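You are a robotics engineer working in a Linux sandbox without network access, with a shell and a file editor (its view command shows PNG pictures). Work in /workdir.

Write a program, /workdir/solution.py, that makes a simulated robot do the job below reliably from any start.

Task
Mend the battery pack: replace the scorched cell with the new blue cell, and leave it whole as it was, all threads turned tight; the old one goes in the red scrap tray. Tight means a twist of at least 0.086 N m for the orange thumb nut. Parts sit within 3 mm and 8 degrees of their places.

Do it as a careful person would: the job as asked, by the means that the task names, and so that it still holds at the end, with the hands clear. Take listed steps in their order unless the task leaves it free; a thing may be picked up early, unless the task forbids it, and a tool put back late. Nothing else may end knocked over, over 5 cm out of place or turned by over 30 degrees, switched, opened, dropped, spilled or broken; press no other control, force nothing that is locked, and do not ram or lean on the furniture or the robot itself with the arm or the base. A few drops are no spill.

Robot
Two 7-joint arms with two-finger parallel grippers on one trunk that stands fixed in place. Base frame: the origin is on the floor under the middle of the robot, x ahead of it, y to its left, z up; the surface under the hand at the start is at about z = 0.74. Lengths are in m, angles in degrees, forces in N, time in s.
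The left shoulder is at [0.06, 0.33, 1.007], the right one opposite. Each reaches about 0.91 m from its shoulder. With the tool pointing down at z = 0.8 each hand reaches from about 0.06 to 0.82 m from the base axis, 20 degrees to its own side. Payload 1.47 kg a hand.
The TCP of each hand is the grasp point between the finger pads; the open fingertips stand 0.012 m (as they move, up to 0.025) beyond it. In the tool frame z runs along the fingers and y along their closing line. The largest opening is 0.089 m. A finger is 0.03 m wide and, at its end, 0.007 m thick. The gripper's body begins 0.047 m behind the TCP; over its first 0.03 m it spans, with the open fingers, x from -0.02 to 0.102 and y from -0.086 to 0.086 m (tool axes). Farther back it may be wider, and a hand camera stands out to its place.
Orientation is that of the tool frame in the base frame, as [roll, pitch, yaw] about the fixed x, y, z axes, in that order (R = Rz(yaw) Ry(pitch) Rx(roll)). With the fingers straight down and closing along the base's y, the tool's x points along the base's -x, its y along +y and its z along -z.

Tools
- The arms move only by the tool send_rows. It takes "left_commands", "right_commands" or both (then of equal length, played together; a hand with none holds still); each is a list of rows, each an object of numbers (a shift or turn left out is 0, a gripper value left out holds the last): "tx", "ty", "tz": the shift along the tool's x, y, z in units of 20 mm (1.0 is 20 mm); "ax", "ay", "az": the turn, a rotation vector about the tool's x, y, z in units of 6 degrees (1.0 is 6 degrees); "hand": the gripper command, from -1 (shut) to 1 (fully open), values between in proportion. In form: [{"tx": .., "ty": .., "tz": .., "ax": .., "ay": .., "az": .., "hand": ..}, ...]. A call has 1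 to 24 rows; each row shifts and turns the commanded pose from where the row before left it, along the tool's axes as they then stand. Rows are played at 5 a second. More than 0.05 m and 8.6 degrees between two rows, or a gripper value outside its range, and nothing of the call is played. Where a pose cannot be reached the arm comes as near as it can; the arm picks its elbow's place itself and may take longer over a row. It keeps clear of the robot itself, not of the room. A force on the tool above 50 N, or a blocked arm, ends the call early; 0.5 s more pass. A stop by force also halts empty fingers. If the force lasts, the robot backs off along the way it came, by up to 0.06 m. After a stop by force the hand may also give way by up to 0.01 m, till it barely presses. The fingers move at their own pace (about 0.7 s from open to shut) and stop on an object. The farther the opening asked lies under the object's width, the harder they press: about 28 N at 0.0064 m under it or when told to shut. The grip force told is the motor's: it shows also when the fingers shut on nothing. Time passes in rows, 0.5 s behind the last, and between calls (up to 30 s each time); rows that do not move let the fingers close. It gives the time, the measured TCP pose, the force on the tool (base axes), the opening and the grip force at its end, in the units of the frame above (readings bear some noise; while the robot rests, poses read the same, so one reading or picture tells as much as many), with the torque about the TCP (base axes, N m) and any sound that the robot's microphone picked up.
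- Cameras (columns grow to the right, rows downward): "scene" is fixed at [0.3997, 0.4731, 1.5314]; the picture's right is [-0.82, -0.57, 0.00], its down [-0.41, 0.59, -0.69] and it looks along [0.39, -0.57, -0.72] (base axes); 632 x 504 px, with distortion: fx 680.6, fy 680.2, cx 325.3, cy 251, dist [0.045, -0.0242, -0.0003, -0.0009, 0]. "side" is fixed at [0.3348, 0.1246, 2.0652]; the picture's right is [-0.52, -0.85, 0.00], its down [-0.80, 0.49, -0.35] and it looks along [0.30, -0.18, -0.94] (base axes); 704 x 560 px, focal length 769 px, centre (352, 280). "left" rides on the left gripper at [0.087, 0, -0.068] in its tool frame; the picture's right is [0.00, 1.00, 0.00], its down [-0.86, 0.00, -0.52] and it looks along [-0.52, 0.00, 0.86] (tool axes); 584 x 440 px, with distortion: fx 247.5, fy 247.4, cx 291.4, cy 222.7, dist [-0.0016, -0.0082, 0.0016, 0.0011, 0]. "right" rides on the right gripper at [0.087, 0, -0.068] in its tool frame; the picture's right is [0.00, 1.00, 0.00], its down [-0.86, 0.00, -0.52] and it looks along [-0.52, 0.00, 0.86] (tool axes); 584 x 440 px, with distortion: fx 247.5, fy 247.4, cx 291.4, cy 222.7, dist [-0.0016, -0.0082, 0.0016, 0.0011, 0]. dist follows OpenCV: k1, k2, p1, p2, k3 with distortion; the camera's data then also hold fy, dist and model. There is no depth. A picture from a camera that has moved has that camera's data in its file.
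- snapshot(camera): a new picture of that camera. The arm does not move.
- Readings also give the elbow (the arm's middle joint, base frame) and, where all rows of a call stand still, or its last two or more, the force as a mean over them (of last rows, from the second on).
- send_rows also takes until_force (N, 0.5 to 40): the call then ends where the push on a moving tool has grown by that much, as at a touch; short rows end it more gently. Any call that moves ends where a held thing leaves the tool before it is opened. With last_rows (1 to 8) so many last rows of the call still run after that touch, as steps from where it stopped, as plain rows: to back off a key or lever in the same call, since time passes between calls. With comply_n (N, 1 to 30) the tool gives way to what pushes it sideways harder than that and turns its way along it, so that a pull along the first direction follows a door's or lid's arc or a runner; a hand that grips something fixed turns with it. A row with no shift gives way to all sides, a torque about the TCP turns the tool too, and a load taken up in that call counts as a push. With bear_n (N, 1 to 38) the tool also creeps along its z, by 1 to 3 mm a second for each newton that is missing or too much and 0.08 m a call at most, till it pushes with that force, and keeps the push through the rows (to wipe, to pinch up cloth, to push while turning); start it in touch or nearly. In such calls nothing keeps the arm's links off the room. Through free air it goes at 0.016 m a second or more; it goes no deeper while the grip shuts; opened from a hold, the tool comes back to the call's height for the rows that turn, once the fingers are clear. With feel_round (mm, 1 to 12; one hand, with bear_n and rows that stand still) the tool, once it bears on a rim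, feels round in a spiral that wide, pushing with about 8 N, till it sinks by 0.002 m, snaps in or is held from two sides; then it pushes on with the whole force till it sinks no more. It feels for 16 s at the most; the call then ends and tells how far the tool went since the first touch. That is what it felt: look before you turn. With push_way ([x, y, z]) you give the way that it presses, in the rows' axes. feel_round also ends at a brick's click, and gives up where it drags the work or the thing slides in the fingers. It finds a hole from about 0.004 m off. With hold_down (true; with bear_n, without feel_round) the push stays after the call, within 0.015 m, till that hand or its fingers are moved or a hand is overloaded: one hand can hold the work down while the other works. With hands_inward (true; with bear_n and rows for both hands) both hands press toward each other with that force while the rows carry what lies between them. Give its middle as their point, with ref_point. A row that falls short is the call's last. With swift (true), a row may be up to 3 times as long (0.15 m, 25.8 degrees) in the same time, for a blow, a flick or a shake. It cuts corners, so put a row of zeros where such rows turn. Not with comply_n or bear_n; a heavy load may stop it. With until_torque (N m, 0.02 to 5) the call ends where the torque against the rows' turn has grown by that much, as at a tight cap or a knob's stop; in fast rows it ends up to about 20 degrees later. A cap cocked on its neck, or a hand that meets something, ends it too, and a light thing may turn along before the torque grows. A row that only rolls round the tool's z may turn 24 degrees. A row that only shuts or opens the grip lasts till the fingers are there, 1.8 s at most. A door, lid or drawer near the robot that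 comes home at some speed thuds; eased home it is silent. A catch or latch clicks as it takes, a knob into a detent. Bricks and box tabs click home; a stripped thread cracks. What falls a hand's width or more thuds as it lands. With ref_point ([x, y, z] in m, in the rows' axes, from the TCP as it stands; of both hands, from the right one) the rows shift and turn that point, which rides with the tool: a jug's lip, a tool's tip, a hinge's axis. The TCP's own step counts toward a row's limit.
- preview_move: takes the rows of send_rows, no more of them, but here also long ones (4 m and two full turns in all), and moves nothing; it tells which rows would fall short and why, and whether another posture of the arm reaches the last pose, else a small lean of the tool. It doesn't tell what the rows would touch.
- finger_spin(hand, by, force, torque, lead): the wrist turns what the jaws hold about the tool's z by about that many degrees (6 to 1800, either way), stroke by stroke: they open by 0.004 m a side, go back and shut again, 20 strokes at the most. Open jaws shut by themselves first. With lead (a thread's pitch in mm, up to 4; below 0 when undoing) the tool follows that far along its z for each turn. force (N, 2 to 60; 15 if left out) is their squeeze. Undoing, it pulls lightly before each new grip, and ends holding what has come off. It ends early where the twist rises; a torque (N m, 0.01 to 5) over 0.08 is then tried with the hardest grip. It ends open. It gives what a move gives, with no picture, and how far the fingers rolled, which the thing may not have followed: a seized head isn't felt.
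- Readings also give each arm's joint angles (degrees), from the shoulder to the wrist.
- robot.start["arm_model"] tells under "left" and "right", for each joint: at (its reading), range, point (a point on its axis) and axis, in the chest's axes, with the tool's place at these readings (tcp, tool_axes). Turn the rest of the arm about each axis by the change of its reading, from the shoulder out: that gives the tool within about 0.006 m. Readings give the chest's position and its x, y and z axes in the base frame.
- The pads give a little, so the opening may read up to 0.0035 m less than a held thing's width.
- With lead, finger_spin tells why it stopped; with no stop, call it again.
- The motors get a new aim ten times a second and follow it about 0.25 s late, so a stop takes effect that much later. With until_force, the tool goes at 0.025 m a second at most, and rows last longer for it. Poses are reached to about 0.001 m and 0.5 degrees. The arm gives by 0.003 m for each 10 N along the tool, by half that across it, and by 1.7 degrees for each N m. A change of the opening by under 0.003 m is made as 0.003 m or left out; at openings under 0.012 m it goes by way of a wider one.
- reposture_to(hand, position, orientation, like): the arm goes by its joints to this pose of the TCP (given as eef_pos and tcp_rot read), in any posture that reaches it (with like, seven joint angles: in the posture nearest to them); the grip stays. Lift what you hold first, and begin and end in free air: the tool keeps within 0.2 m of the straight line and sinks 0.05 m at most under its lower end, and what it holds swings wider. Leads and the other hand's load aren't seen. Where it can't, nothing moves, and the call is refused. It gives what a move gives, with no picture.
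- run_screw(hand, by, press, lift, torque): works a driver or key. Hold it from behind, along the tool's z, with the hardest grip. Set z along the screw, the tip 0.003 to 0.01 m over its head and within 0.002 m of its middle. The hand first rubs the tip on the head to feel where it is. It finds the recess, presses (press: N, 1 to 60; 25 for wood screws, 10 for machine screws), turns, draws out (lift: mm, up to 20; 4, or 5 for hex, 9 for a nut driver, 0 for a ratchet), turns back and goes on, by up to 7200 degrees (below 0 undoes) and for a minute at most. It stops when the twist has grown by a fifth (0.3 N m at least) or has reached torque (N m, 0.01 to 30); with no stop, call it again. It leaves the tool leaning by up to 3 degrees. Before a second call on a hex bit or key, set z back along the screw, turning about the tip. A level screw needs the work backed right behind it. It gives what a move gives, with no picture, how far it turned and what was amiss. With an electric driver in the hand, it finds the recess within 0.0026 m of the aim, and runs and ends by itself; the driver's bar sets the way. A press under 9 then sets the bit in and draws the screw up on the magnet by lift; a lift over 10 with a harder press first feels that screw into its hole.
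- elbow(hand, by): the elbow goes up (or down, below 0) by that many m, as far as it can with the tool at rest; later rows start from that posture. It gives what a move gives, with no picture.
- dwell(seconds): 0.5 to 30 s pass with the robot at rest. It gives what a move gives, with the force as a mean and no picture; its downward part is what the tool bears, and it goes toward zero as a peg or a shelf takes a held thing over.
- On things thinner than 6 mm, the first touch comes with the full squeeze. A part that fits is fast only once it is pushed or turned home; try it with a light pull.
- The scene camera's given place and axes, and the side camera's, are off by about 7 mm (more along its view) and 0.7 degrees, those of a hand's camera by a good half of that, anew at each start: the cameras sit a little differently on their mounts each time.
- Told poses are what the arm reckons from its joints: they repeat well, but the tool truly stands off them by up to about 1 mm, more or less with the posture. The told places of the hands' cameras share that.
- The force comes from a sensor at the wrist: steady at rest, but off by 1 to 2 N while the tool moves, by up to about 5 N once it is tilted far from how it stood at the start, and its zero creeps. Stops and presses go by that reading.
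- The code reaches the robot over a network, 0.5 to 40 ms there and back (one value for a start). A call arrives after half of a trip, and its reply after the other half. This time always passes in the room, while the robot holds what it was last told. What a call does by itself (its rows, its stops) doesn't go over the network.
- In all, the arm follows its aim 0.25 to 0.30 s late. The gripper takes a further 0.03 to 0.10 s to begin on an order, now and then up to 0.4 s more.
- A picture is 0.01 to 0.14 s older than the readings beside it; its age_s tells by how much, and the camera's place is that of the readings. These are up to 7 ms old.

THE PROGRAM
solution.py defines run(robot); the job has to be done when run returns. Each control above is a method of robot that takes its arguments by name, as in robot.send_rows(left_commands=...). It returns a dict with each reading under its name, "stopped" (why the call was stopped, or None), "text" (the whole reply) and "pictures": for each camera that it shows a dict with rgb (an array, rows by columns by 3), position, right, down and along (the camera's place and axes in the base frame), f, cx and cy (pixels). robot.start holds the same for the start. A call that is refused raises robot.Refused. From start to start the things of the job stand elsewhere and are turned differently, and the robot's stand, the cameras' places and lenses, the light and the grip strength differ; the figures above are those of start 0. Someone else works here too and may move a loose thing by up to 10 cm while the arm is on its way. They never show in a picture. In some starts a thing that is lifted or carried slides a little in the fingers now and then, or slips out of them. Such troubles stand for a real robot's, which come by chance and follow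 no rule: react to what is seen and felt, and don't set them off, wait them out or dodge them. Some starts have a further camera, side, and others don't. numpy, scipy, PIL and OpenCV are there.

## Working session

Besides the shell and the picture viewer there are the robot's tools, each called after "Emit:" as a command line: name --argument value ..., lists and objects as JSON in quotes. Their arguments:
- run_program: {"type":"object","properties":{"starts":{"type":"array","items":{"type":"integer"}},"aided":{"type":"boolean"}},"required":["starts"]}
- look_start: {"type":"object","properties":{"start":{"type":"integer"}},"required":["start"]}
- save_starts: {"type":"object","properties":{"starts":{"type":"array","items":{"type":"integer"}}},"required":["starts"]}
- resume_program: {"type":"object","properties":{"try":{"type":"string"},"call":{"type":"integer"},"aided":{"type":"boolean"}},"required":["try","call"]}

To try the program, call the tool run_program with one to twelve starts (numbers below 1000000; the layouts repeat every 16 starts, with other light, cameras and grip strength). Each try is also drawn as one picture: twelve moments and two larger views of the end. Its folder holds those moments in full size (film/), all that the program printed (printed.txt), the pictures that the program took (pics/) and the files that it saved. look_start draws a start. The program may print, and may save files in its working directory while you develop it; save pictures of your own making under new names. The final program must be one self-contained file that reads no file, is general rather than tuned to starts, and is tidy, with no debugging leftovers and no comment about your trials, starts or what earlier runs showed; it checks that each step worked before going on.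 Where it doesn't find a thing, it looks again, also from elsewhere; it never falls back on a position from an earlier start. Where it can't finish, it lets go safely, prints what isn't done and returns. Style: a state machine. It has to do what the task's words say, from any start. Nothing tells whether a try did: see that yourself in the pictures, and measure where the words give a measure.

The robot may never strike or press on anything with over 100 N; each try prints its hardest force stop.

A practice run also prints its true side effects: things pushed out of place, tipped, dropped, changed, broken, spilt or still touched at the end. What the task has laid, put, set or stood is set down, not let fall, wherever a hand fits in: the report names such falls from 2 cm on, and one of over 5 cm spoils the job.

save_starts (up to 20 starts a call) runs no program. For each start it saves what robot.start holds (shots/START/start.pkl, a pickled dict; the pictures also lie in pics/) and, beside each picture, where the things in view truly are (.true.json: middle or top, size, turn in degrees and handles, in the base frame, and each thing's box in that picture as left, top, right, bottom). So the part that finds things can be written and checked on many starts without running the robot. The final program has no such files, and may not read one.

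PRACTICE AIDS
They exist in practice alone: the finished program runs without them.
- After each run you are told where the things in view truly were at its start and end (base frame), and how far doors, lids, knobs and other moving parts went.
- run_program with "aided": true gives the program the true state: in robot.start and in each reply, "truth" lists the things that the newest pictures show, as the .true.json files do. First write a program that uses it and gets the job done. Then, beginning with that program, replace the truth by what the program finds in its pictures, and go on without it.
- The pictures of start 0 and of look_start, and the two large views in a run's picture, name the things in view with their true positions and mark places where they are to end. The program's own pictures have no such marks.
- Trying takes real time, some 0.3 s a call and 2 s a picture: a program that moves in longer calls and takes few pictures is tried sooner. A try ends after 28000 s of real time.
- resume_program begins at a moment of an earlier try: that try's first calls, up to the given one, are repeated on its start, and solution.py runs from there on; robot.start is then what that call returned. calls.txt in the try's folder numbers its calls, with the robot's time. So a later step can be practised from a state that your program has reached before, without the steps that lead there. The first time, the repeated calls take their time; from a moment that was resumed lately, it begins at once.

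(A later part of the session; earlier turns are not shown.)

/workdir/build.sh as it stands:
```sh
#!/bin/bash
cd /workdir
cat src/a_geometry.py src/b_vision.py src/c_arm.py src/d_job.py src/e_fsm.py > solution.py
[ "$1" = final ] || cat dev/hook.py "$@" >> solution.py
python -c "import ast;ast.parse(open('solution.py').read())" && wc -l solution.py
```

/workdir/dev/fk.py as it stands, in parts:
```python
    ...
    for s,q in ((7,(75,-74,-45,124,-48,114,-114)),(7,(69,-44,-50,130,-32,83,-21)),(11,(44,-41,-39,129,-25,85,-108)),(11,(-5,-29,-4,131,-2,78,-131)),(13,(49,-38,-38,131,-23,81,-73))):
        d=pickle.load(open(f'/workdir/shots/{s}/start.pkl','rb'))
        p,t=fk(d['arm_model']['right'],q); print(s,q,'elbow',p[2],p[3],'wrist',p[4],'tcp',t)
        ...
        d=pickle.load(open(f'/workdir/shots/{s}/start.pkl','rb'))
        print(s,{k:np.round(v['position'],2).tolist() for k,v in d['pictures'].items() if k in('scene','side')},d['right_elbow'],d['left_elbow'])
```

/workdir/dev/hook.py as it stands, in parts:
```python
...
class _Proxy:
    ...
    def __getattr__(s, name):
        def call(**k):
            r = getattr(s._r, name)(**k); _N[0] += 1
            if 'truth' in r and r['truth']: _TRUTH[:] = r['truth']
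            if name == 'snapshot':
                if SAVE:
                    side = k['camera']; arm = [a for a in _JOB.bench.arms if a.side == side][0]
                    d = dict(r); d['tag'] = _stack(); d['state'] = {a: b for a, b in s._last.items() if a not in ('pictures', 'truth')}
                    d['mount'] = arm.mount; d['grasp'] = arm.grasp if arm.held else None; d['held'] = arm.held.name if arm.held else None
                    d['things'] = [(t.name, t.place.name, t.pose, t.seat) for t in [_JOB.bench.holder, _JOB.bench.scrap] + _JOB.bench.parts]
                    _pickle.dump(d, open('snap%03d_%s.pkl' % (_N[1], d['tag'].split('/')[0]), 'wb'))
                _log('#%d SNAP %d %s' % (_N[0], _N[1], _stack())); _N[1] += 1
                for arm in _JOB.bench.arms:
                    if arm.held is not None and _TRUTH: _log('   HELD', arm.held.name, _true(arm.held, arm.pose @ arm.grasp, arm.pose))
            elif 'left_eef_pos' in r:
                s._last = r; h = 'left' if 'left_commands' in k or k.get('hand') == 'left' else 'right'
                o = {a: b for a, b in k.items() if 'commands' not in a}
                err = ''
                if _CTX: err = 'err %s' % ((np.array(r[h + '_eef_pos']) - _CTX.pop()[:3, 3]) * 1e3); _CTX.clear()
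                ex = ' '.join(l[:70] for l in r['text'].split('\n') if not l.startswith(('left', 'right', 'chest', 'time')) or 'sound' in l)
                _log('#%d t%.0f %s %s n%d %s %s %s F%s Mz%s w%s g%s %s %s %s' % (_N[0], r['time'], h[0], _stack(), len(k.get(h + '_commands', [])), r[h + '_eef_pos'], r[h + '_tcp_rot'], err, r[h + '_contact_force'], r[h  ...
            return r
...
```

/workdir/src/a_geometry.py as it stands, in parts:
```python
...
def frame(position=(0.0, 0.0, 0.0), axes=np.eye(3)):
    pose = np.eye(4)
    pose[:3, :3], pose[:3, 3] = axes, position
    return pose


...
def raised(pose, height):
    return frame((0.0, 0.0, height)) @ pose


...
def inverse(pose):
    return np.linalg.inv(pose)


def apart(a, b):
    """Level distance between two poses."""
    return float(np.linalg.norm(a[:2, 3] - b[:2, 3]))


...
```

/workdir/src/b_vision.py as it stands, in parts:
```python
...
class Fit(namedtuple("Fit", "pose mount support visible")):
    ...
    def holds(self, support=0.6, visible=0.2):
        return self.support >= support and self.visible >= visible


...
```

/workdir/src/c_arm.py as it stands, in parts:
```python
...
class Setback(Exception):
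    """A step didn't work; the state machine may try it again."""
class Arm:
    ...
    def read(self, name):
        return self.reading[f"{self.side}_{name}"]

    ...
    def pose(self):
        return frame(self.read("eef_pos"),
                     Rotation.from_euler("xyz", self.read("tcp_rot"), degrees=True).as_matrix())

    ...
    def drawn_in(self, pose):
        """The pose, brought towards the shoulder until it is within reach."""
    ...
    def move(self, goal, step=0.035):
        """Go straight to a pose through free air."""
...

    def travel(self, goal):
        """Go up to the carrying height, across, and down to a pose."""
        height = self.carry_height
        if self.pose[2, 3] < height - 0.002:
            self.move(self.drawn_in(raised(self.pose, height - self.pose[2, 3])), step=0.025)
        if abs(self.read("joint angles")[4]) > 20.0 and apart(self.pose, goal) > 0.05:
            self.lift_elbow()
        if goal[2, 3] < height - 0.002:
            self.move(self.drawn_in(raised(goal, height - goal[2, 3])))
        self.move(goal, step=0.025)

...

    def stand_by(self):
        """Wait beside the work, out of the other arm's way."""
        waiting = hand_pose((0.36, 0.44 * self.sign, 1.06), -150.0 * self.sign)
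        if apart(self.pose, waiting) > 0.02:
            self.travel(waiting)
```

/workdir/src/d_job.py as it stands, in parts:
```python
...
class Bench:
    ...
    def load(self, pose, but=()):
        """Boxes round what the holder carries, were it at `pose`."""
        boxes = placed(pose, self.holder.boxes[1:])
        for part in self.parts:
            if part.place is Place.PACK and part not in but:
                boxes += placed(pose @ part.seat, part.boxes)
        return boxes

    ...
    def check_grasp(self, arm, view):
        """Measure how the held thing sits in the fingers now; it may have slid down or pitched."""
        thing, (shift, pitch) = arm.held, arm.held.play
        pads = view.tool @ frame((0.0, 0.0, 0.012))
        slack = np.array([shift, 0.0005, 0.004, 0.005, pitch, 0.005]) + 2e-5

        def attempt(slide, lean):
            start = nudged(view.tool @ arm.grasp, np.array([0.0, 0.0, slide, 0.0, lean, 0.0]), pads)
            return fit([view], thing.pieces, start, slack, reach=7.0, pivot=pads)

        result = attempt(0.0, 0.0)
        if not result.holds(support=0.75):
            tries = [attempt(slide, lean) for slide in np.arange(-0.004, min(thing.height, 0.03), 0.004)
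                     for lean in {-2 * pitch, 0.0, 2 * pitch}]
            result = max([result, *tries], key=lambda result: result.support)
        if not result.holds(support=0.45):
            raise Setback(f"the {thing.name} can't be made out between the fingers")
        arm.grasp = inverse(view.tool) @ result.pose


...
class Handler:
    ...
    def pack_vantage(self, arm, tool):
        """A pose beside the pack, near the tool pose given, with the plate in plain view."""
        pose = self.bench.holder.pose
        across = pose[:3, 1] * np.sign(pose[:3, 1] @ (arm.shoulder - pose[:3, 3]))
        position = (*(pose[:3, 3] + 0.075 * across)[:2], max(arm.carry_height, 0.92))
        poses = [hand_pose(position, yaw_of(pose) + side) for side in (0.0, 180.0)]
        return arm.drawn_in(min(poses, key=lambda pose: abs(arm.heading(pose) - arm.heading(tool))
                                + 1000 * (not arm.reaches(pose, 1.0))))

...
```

```bash
cd /workdir; ls runs/020_start13 runs/020_start13/film shots/13 shots/13/pics | head -60; python - <<'E'
import cv2,glob,numpy as np
ims=[]
for s in (7,11,13):
    row=[]
    for c in ('scene','side','right'):
        f=glob.glob(f'/workdir/shots/{s}/pics/*{c}.png')
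        row.append(cv2.resize(cv2.imread(f[0]),(600,470)))
    ims.append(np.hstack(row))
cv2.imwrite('/workdir/tmp/m.png',np.vstack(ims))
E
```

```text
runs/020_start13:
calls.txt
film
film.png
log.txt
pics
printed.txt
snap000_survey.pkl
snap001_survey.pkl
snap002_survey.pkl
snap003_survey.pkl
snap004_calibrate.pkl
snap005_calibrate.pkl
snap006_calibrate.pkl
snap007_calibrate.pkl
snap008_calibrate.pkl
snap009_calibrate.pkl
snap010_calibrate.pkl
snap011_calibrate.pkl
snap012_calibrate.pkl
snap013_calibrate.pkl
snap014_calibrate.pkl
snap015_calibrate.pkl
snap016_calibrate.pkl
snap017_calibrate.pkl
snap018_undo_nut.pkl
snap019_undo_nut.pkl
snap020_undo_nut.pkl
snap021_empty_hands.pkl
snap022_empty_hands.pkl
snap023_empty_hands.pkl
snap024_empty_hands.pkl
snap025_empty_hands.pkl
snap026_give_up.pkl
solution.py

runs/020_start13/film:
00_0s.png
01_17s.png
02_29s.png
03_46s.png
04_59s.png
05_77s.png
06_89s.png
07_109s.png
08_122s.png
09_148s.png
10_164s.png
11_195s.png

shots/13:
pics
start.pkl

shots/13/pics:
000_left.json
000_left.png
000_left.true.json
000_right.json
000_right.png
```

View /workdir/tmp/m.png

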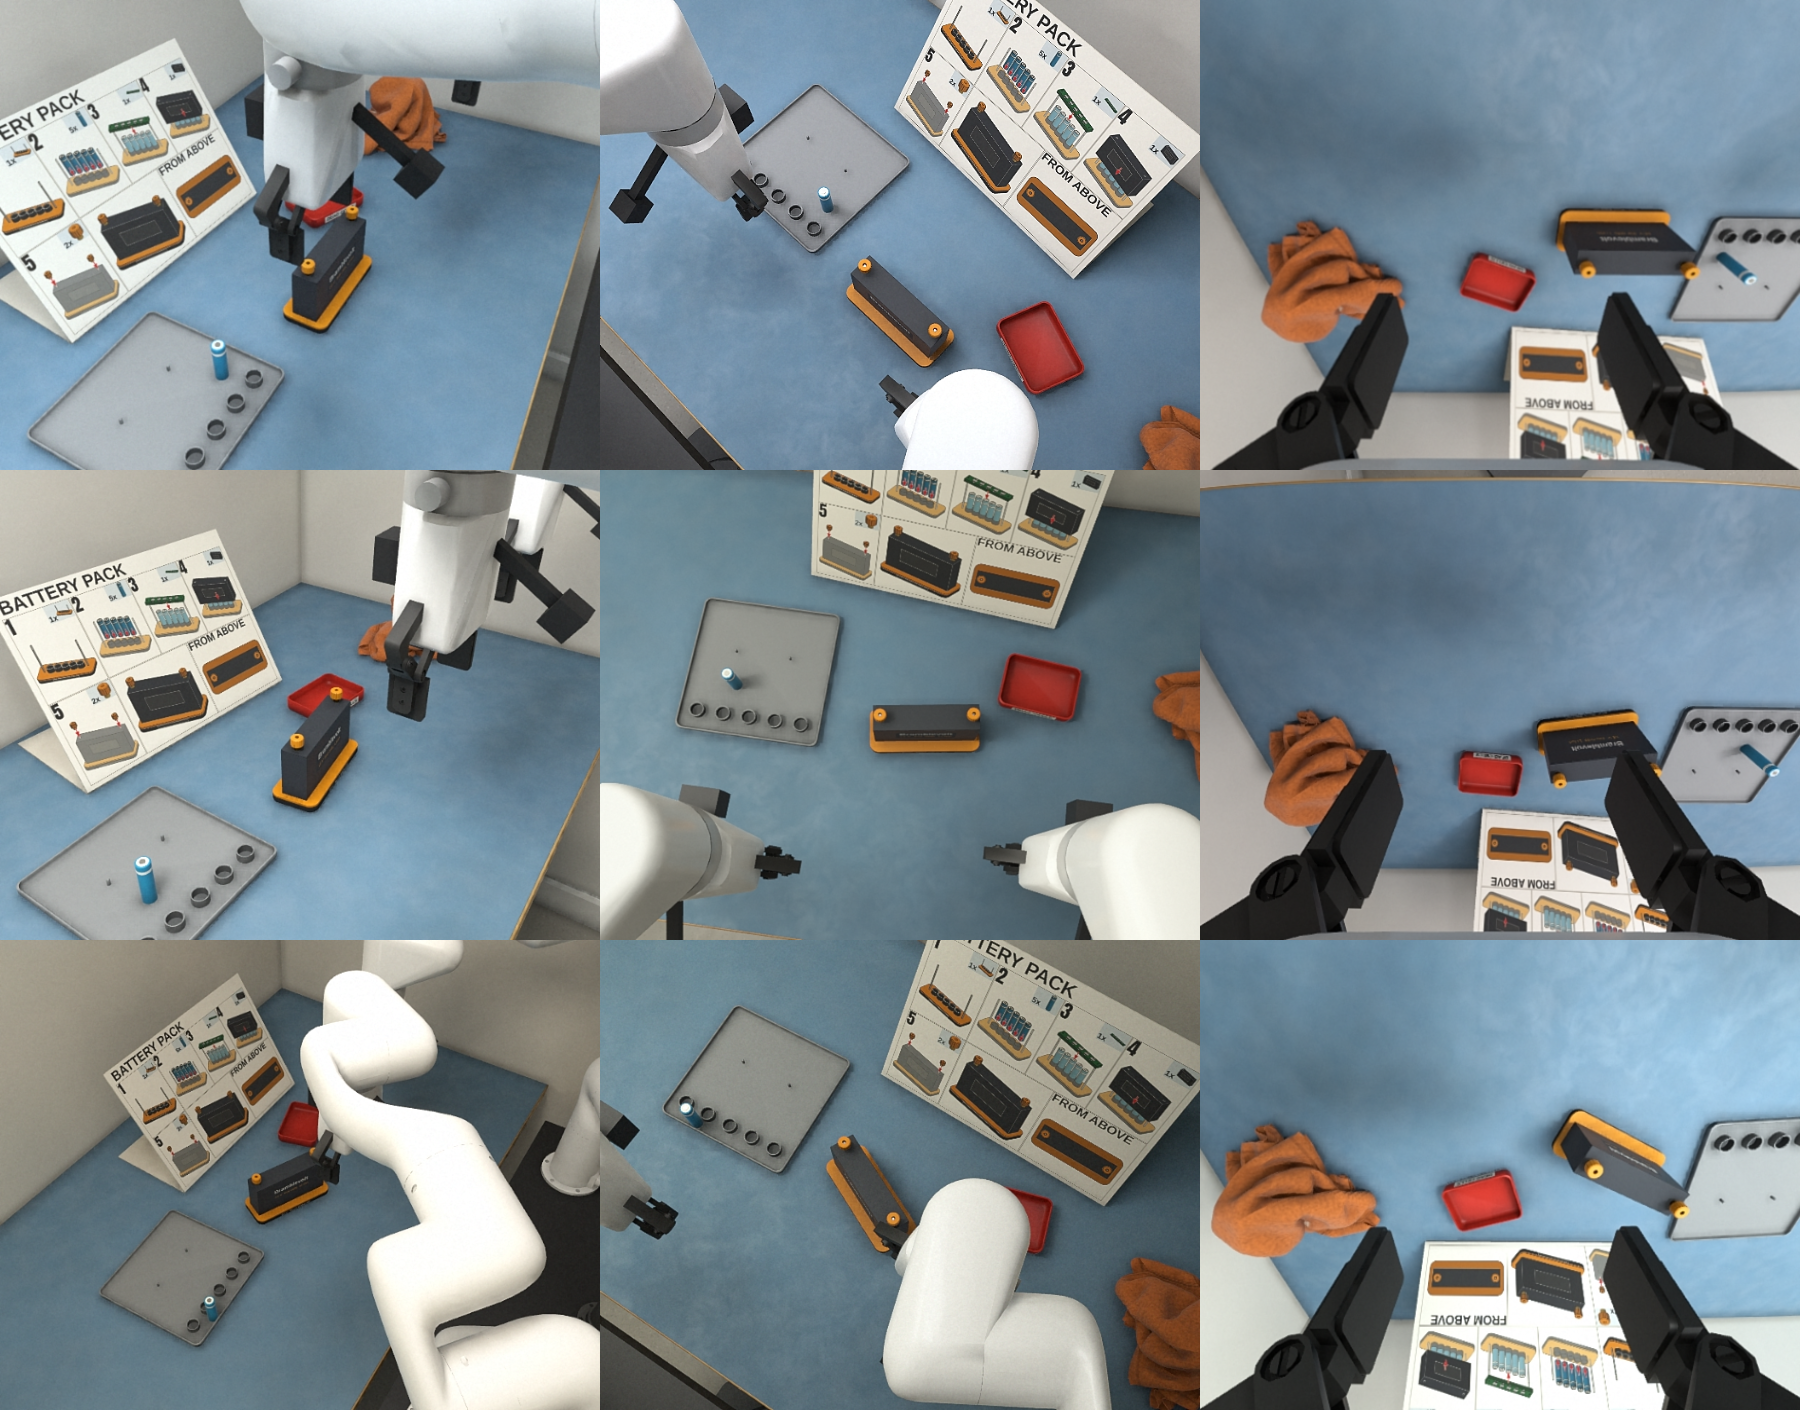

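```bash
cd /workdir; cat > dev/walls.py <<'E'
import pickle, numpy as np, cv2
tiles=[]
xs=np.arange(1.2,-0.2,-0.004); ys=np.arange(0.9,-0.9,-0.004)
X,Y=np.meshgrid(xs,ys,indexing='ij'); P=np.stack([X,Y,np.full_like(X,0.74)],-1)
for s in range(16):
    d=pickle.load(open(f'/workdir/shots/{s}/start.pkl','rb'))
    out=np.zeros(X.shape+(3,),np.uint8); best=np.full(X.shape,-9.0)
    for c in ('left','right'):
        p=d['pictures'][c]; L=P-np.array(p['position'])
        z=L@np.array(p['along']); u=L@np.array(p['right'])/z*p['f']+p['cx']; v=L@np.array(p['down'])/z*p['f']+p['cy']
        im=cv2.remap(np.ascontiguousarray(p['rgb']),u.astype('f'),v.astype('f'),cv2.INTER_LINEAR)
        ok=(z>0)&(im.sum(-1)>150); sc=np.where(ok,-np.linalg.norm(L,axis=-1),-9)
        out[sc>best]=im[sc>best]; best=np.maximum(best,sc)
    out=np.ascontiguousarray(out[...,::-1])
    for y in (-0.6,-0.5,0,0.5,0.6): j=int((0.9-y)/0.004); out[:,j]=(0,255,255) if abs(y)!=0.5 else (0,128,255)
    for x in (0,0.5,1.0): i=int((1.2-x)/0.004); out[i,:]=(0,255,255)
    cv2.putText(out,str(s),(5,20),0,0.7,(0,0,255),2); tiles.append(out)
cv2.imwrite('/workdir/tmp/m.png',np.vstack([np.hstack(tiles[i:i+4]) for i in range(0,16,4)]))
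E
python dev/walls.py
```

```text
(no output)
```

View /workdir/tmp/m.png

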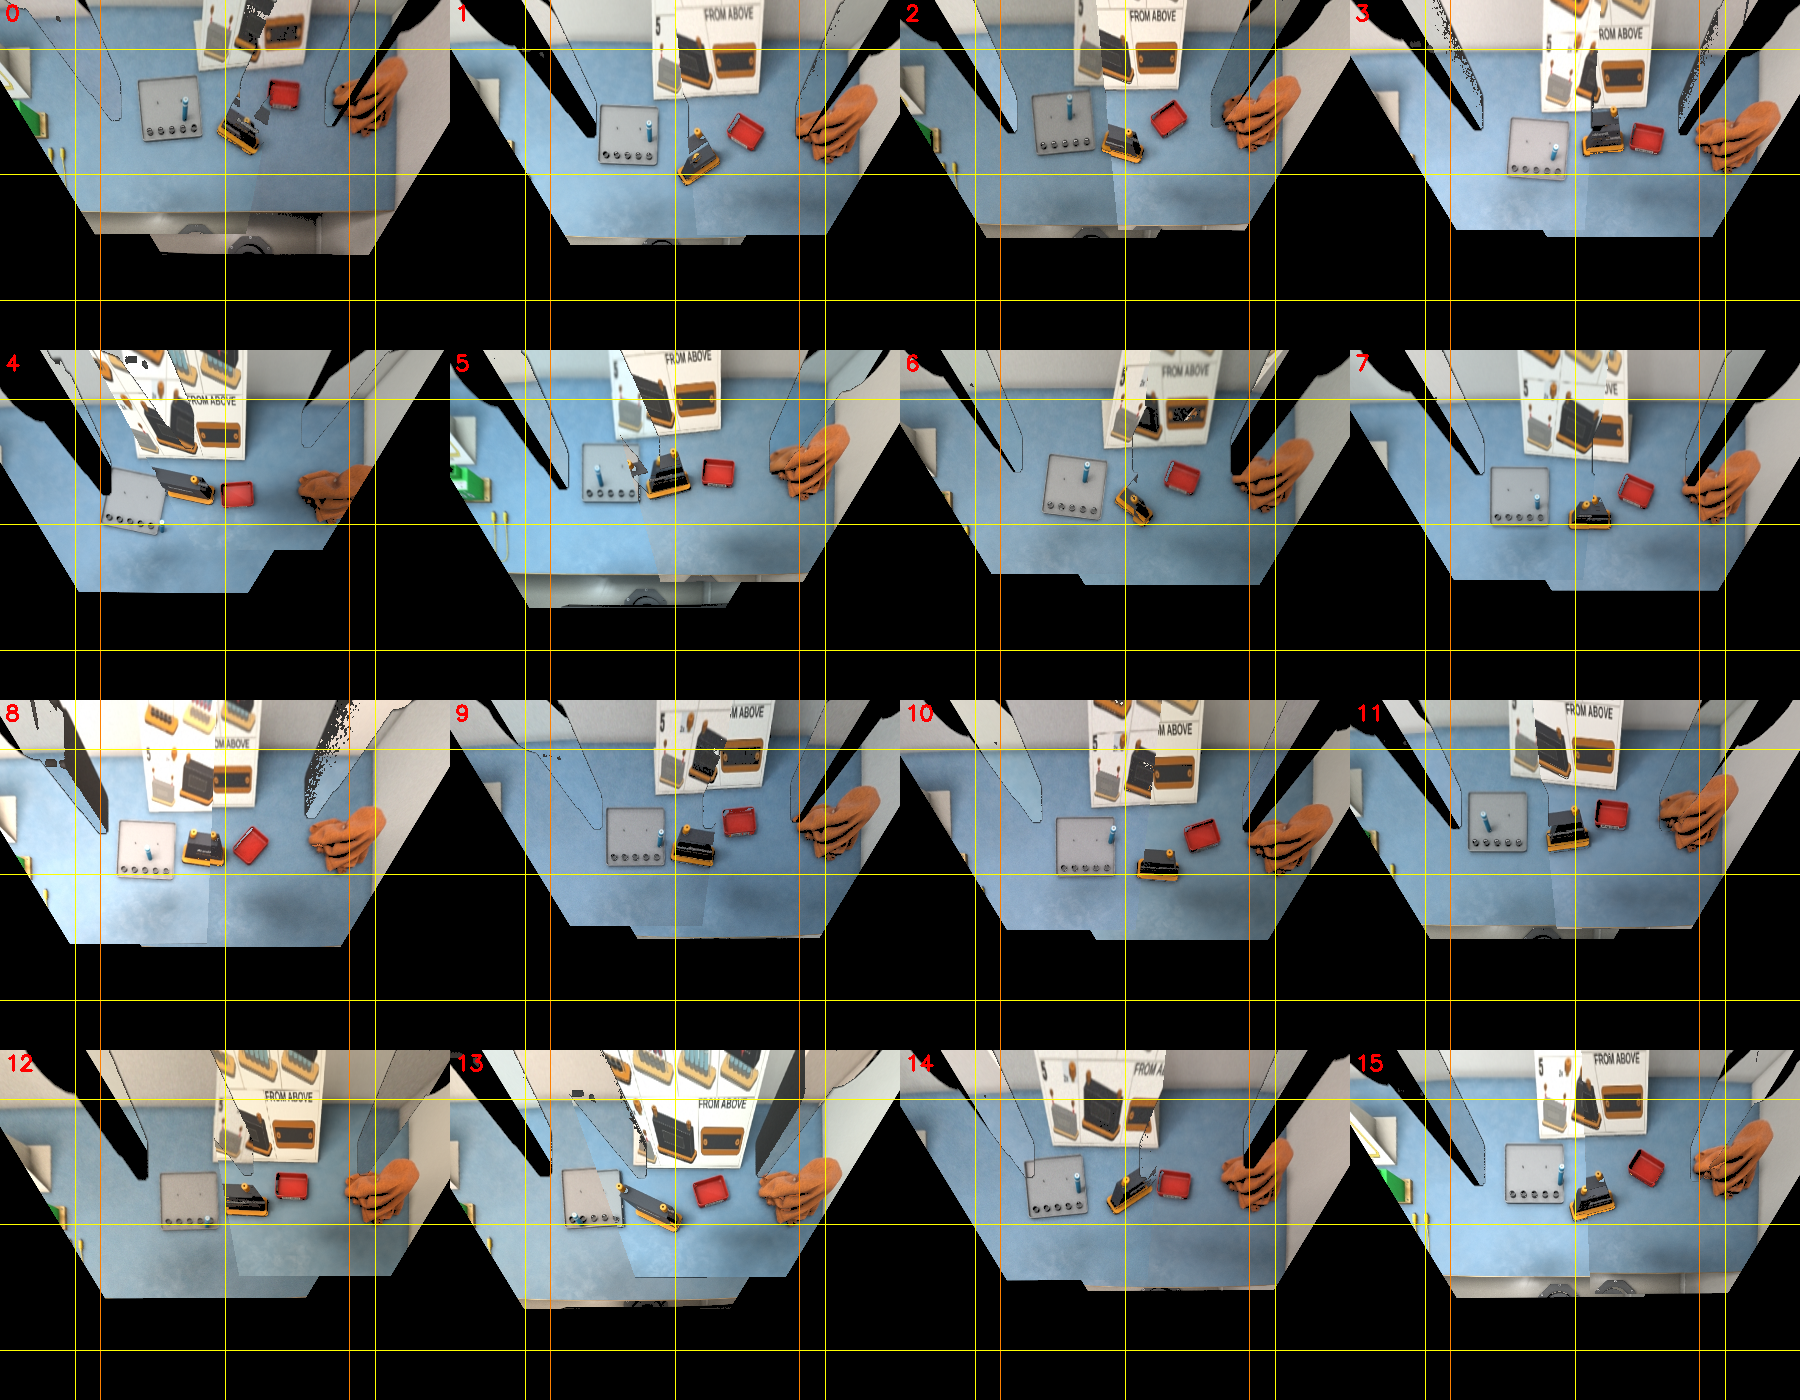

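```bash
cd /workdir; python - <<'E'
import re
p='src/c_arm.py'; s=open(p).read()
old=s[s.index("    def stand_by(self):"):]
new='''    def stand_by(self):
        """Wait beside the work. Going there by the joints keeps the elbow in, clear of the walls."""
        position, heading = (0.33, 0.33 * self.sign, 1.06), -150.0
        if apart(self.pose, frame(position)) > 0.02:
            self.rise_to(0.98)
            self.reading = self.robot.reposture_to(
                hand=self.side, position=list(position), orientation=[180.0, 0.0, heading * self.sign],
                like=[0.0, -35.0, 0.0, 135.0, 0.0, 80.0, heading])
            self.aim = self.pose
'''
s=s.replace(old,new)
s=s.replace('''        height = self.carry_height
        if self.pose[2, 3] < height - 0.002:
            self.move(self.drawn_in(raised(self.pose, height - self.pose[2, 3])), step=0.025)
''','''        height = self.carry_height
        self.rise_to(height)
''')
s=s.replace('''    def travel(self, goal):''','''    def rise_to(self, height):
        if self.pose[2, 3] < height - 0.002:
            self.move(self.drawn_in(raised(self.pose, height - self.pose[2, 3])), step=0.025)

    def travel(self, goal):''')
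open(p,'w').write(s)
p='src/d_job.py'; s=open(p).read()
s=s.replace("position = (*(pose[:3, 3] + 0.075 * across)[:2], max(arm.carry_height, 0.92))","aside = 0.075 if arm.held is None or arm.held.round else 0.14\n        position = (*(pose[:3, 3] + aside * across)[:2], max(arm.carry_height, 0.92))")
s=s.replace('''        if not result.holds(support=0.45):
            raise Setback(f"the {thing.name} can't be made out between the fingers")
        arm.grasp = inverse(view.tool) @ result.pose
''','''        if result.holds(support=0.45):
            arm.grasp = inverse(view.tool) @ result.pose
''')
open(p,'w').write(s)
p='dev/hook.py'; s=open(p).read()
s=s.replace("'q=' + ','.join('%d' % q for q in r[h + '_joint angles'])))","'q=' + ','.join('%d' % q for q in r[h + '_joint angles'])) + ' ey=%.2f' % r[h + '_elbow'][1])")
open(p,'w').write(s)
E
./build.sh
```

```text
1385 solution.py
```

Emit:
run_program --starts '[13,11]' --aided true

```text
start 13: the program ran to its end; ended at 1156 s after 705 calls; force stops 0; side effects: none; picture: runs/021_start13/film.png
truly, at the start (base frame, m): cell holder middle [0.543, 0.06, 0.795], turned -116.0 degrees; blue cell middle [0.499, 0.368, 0.776], turned 131.0 degrees; pack cover middle [0.543, 0.06, 0.796], turned -116.0 degrees; orange thumb nut middle [0.572, 0.12, 0.846], turned -116.0 degrees; orange thumb nut middle [0.514, -0.001, 0.846], turned -116.0 degrees; red scrap tray top [0.631, -0.138, 0.744], turned -73.0 degrees; red scrap tray middle [0.631, -0.138, 0.752], turned -73.0 degrees; battery pack leaflet middle [0.828, -0.046, 0.873], turned -91.0 degrees
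truly, at the end (base frame, m): cell holder middle [0.543, 0.062, 0.795], turned -117.0 degrees; blue cell middle [0.533, 0.042, 0.788], turned -38.0 degrees; pack cover middle [0.544, 0.062, 0.796], turned -117.0 degrees; orange thumb nut middle [0.574, 0.122, 0.846], turned 83.0 degrees; orange thumb nut middle [0.513, 0.003, 0.848], turned 26.0 degrees; scorched cell middle [0.632, -0.137, 0.776], turned -30.0 degrees; red scrap tray top [0.631, -0.138, 0.744], turned -73.0 degrees; orange workshop t-shirt middle [0.609, -0.439, 0.776], its own corners (two of the hem, then the upper outer ends) [[0.613, -0.358, 0.742], [0.632, -0.434, 0.741], [0.511, -0.455, 0.741], [0.682, -0.378, 0.743]], the middle of its top edge [0.557, -0.529, 0.742], 17% lying open; pack parts tray middle [0.605, 0.324, 0.748], turned -86.0 degrees
Setback while tightening the thumb nuts: the thumb nut doesn't come tight.
Setback while tightening the thumb nuts: the thumb nut doesn't come tight.
Setback while tightening the thumb nuts: the thumb nut doesn't come tight.
Setback while tightening the thumb nuts: the thumb nut doesn't come tight.
Setback while tightening the thumb nuts: the thumb nut doesn't come tight.
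Setback while tightening the thumb nuts: the thumb nut doesn't come tight.
Not done: tightening the thumb nuts; checking the mended pack.
calls [705, 85]

start 11: the program ran to its end; ended at 997 s after 628 calls; force stops 0; side effects: none; picture: runs/021_start11/film.png
truly, at the start (base frame, m): cell holder middle [0.642, 0.032, 0.795], turned -82.0 degrees; blue cell middle [0.678, 0.343, 0.776], turned -102.0 degrees; pack cover middle [0.642, 0.032, 0.796], turned -82.0 degrees; orange thumb nut middle [0.632, 0.098, 0.846], turned -82.0 degrees; orange thumb nut middle [0.652, -0.035, 0.846], turned -82.0 degrees; red scrap tray top [0.736, -0.142, 0.744], turned -97.0 degrees; red scrap tray middle [0.736, -0.142, 0.752], turned -97.0 degrees
truly, at the end (base frame, m): cell holder middle [0.644, 0.028, 0.795], turned -81.0 degrees; blue cell middle [0.648, 0.005, 0.788], turned -66.0 degrees; pack cover middle [0.645, 0.028, 0.796], turned -81.0 degrees; orange thumb nut middle [0.634, 0.094, 0.846], turned 91.0 degrees; orange thumb nut middle [0.655, -0.038, 0.846], turned 22.0 degrees; scorched cell middle [0.715, -0.17, 0.776], turned -31.0 degrees; red scrap tray top [0.736, -0.142, 0.744], turned -97.0 degrees
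Setback while tightening the thumb nuts: the thumb nut doesn't come tight.
Setback while tightening the thumb nuts: the thumb nut doesn't come tight.
Setback while tightening the thumb nuts: the thumb nut doesn't come tight.
The pack is mended and the scorched cell is in the scrap tray.
calls [628, 75]
```

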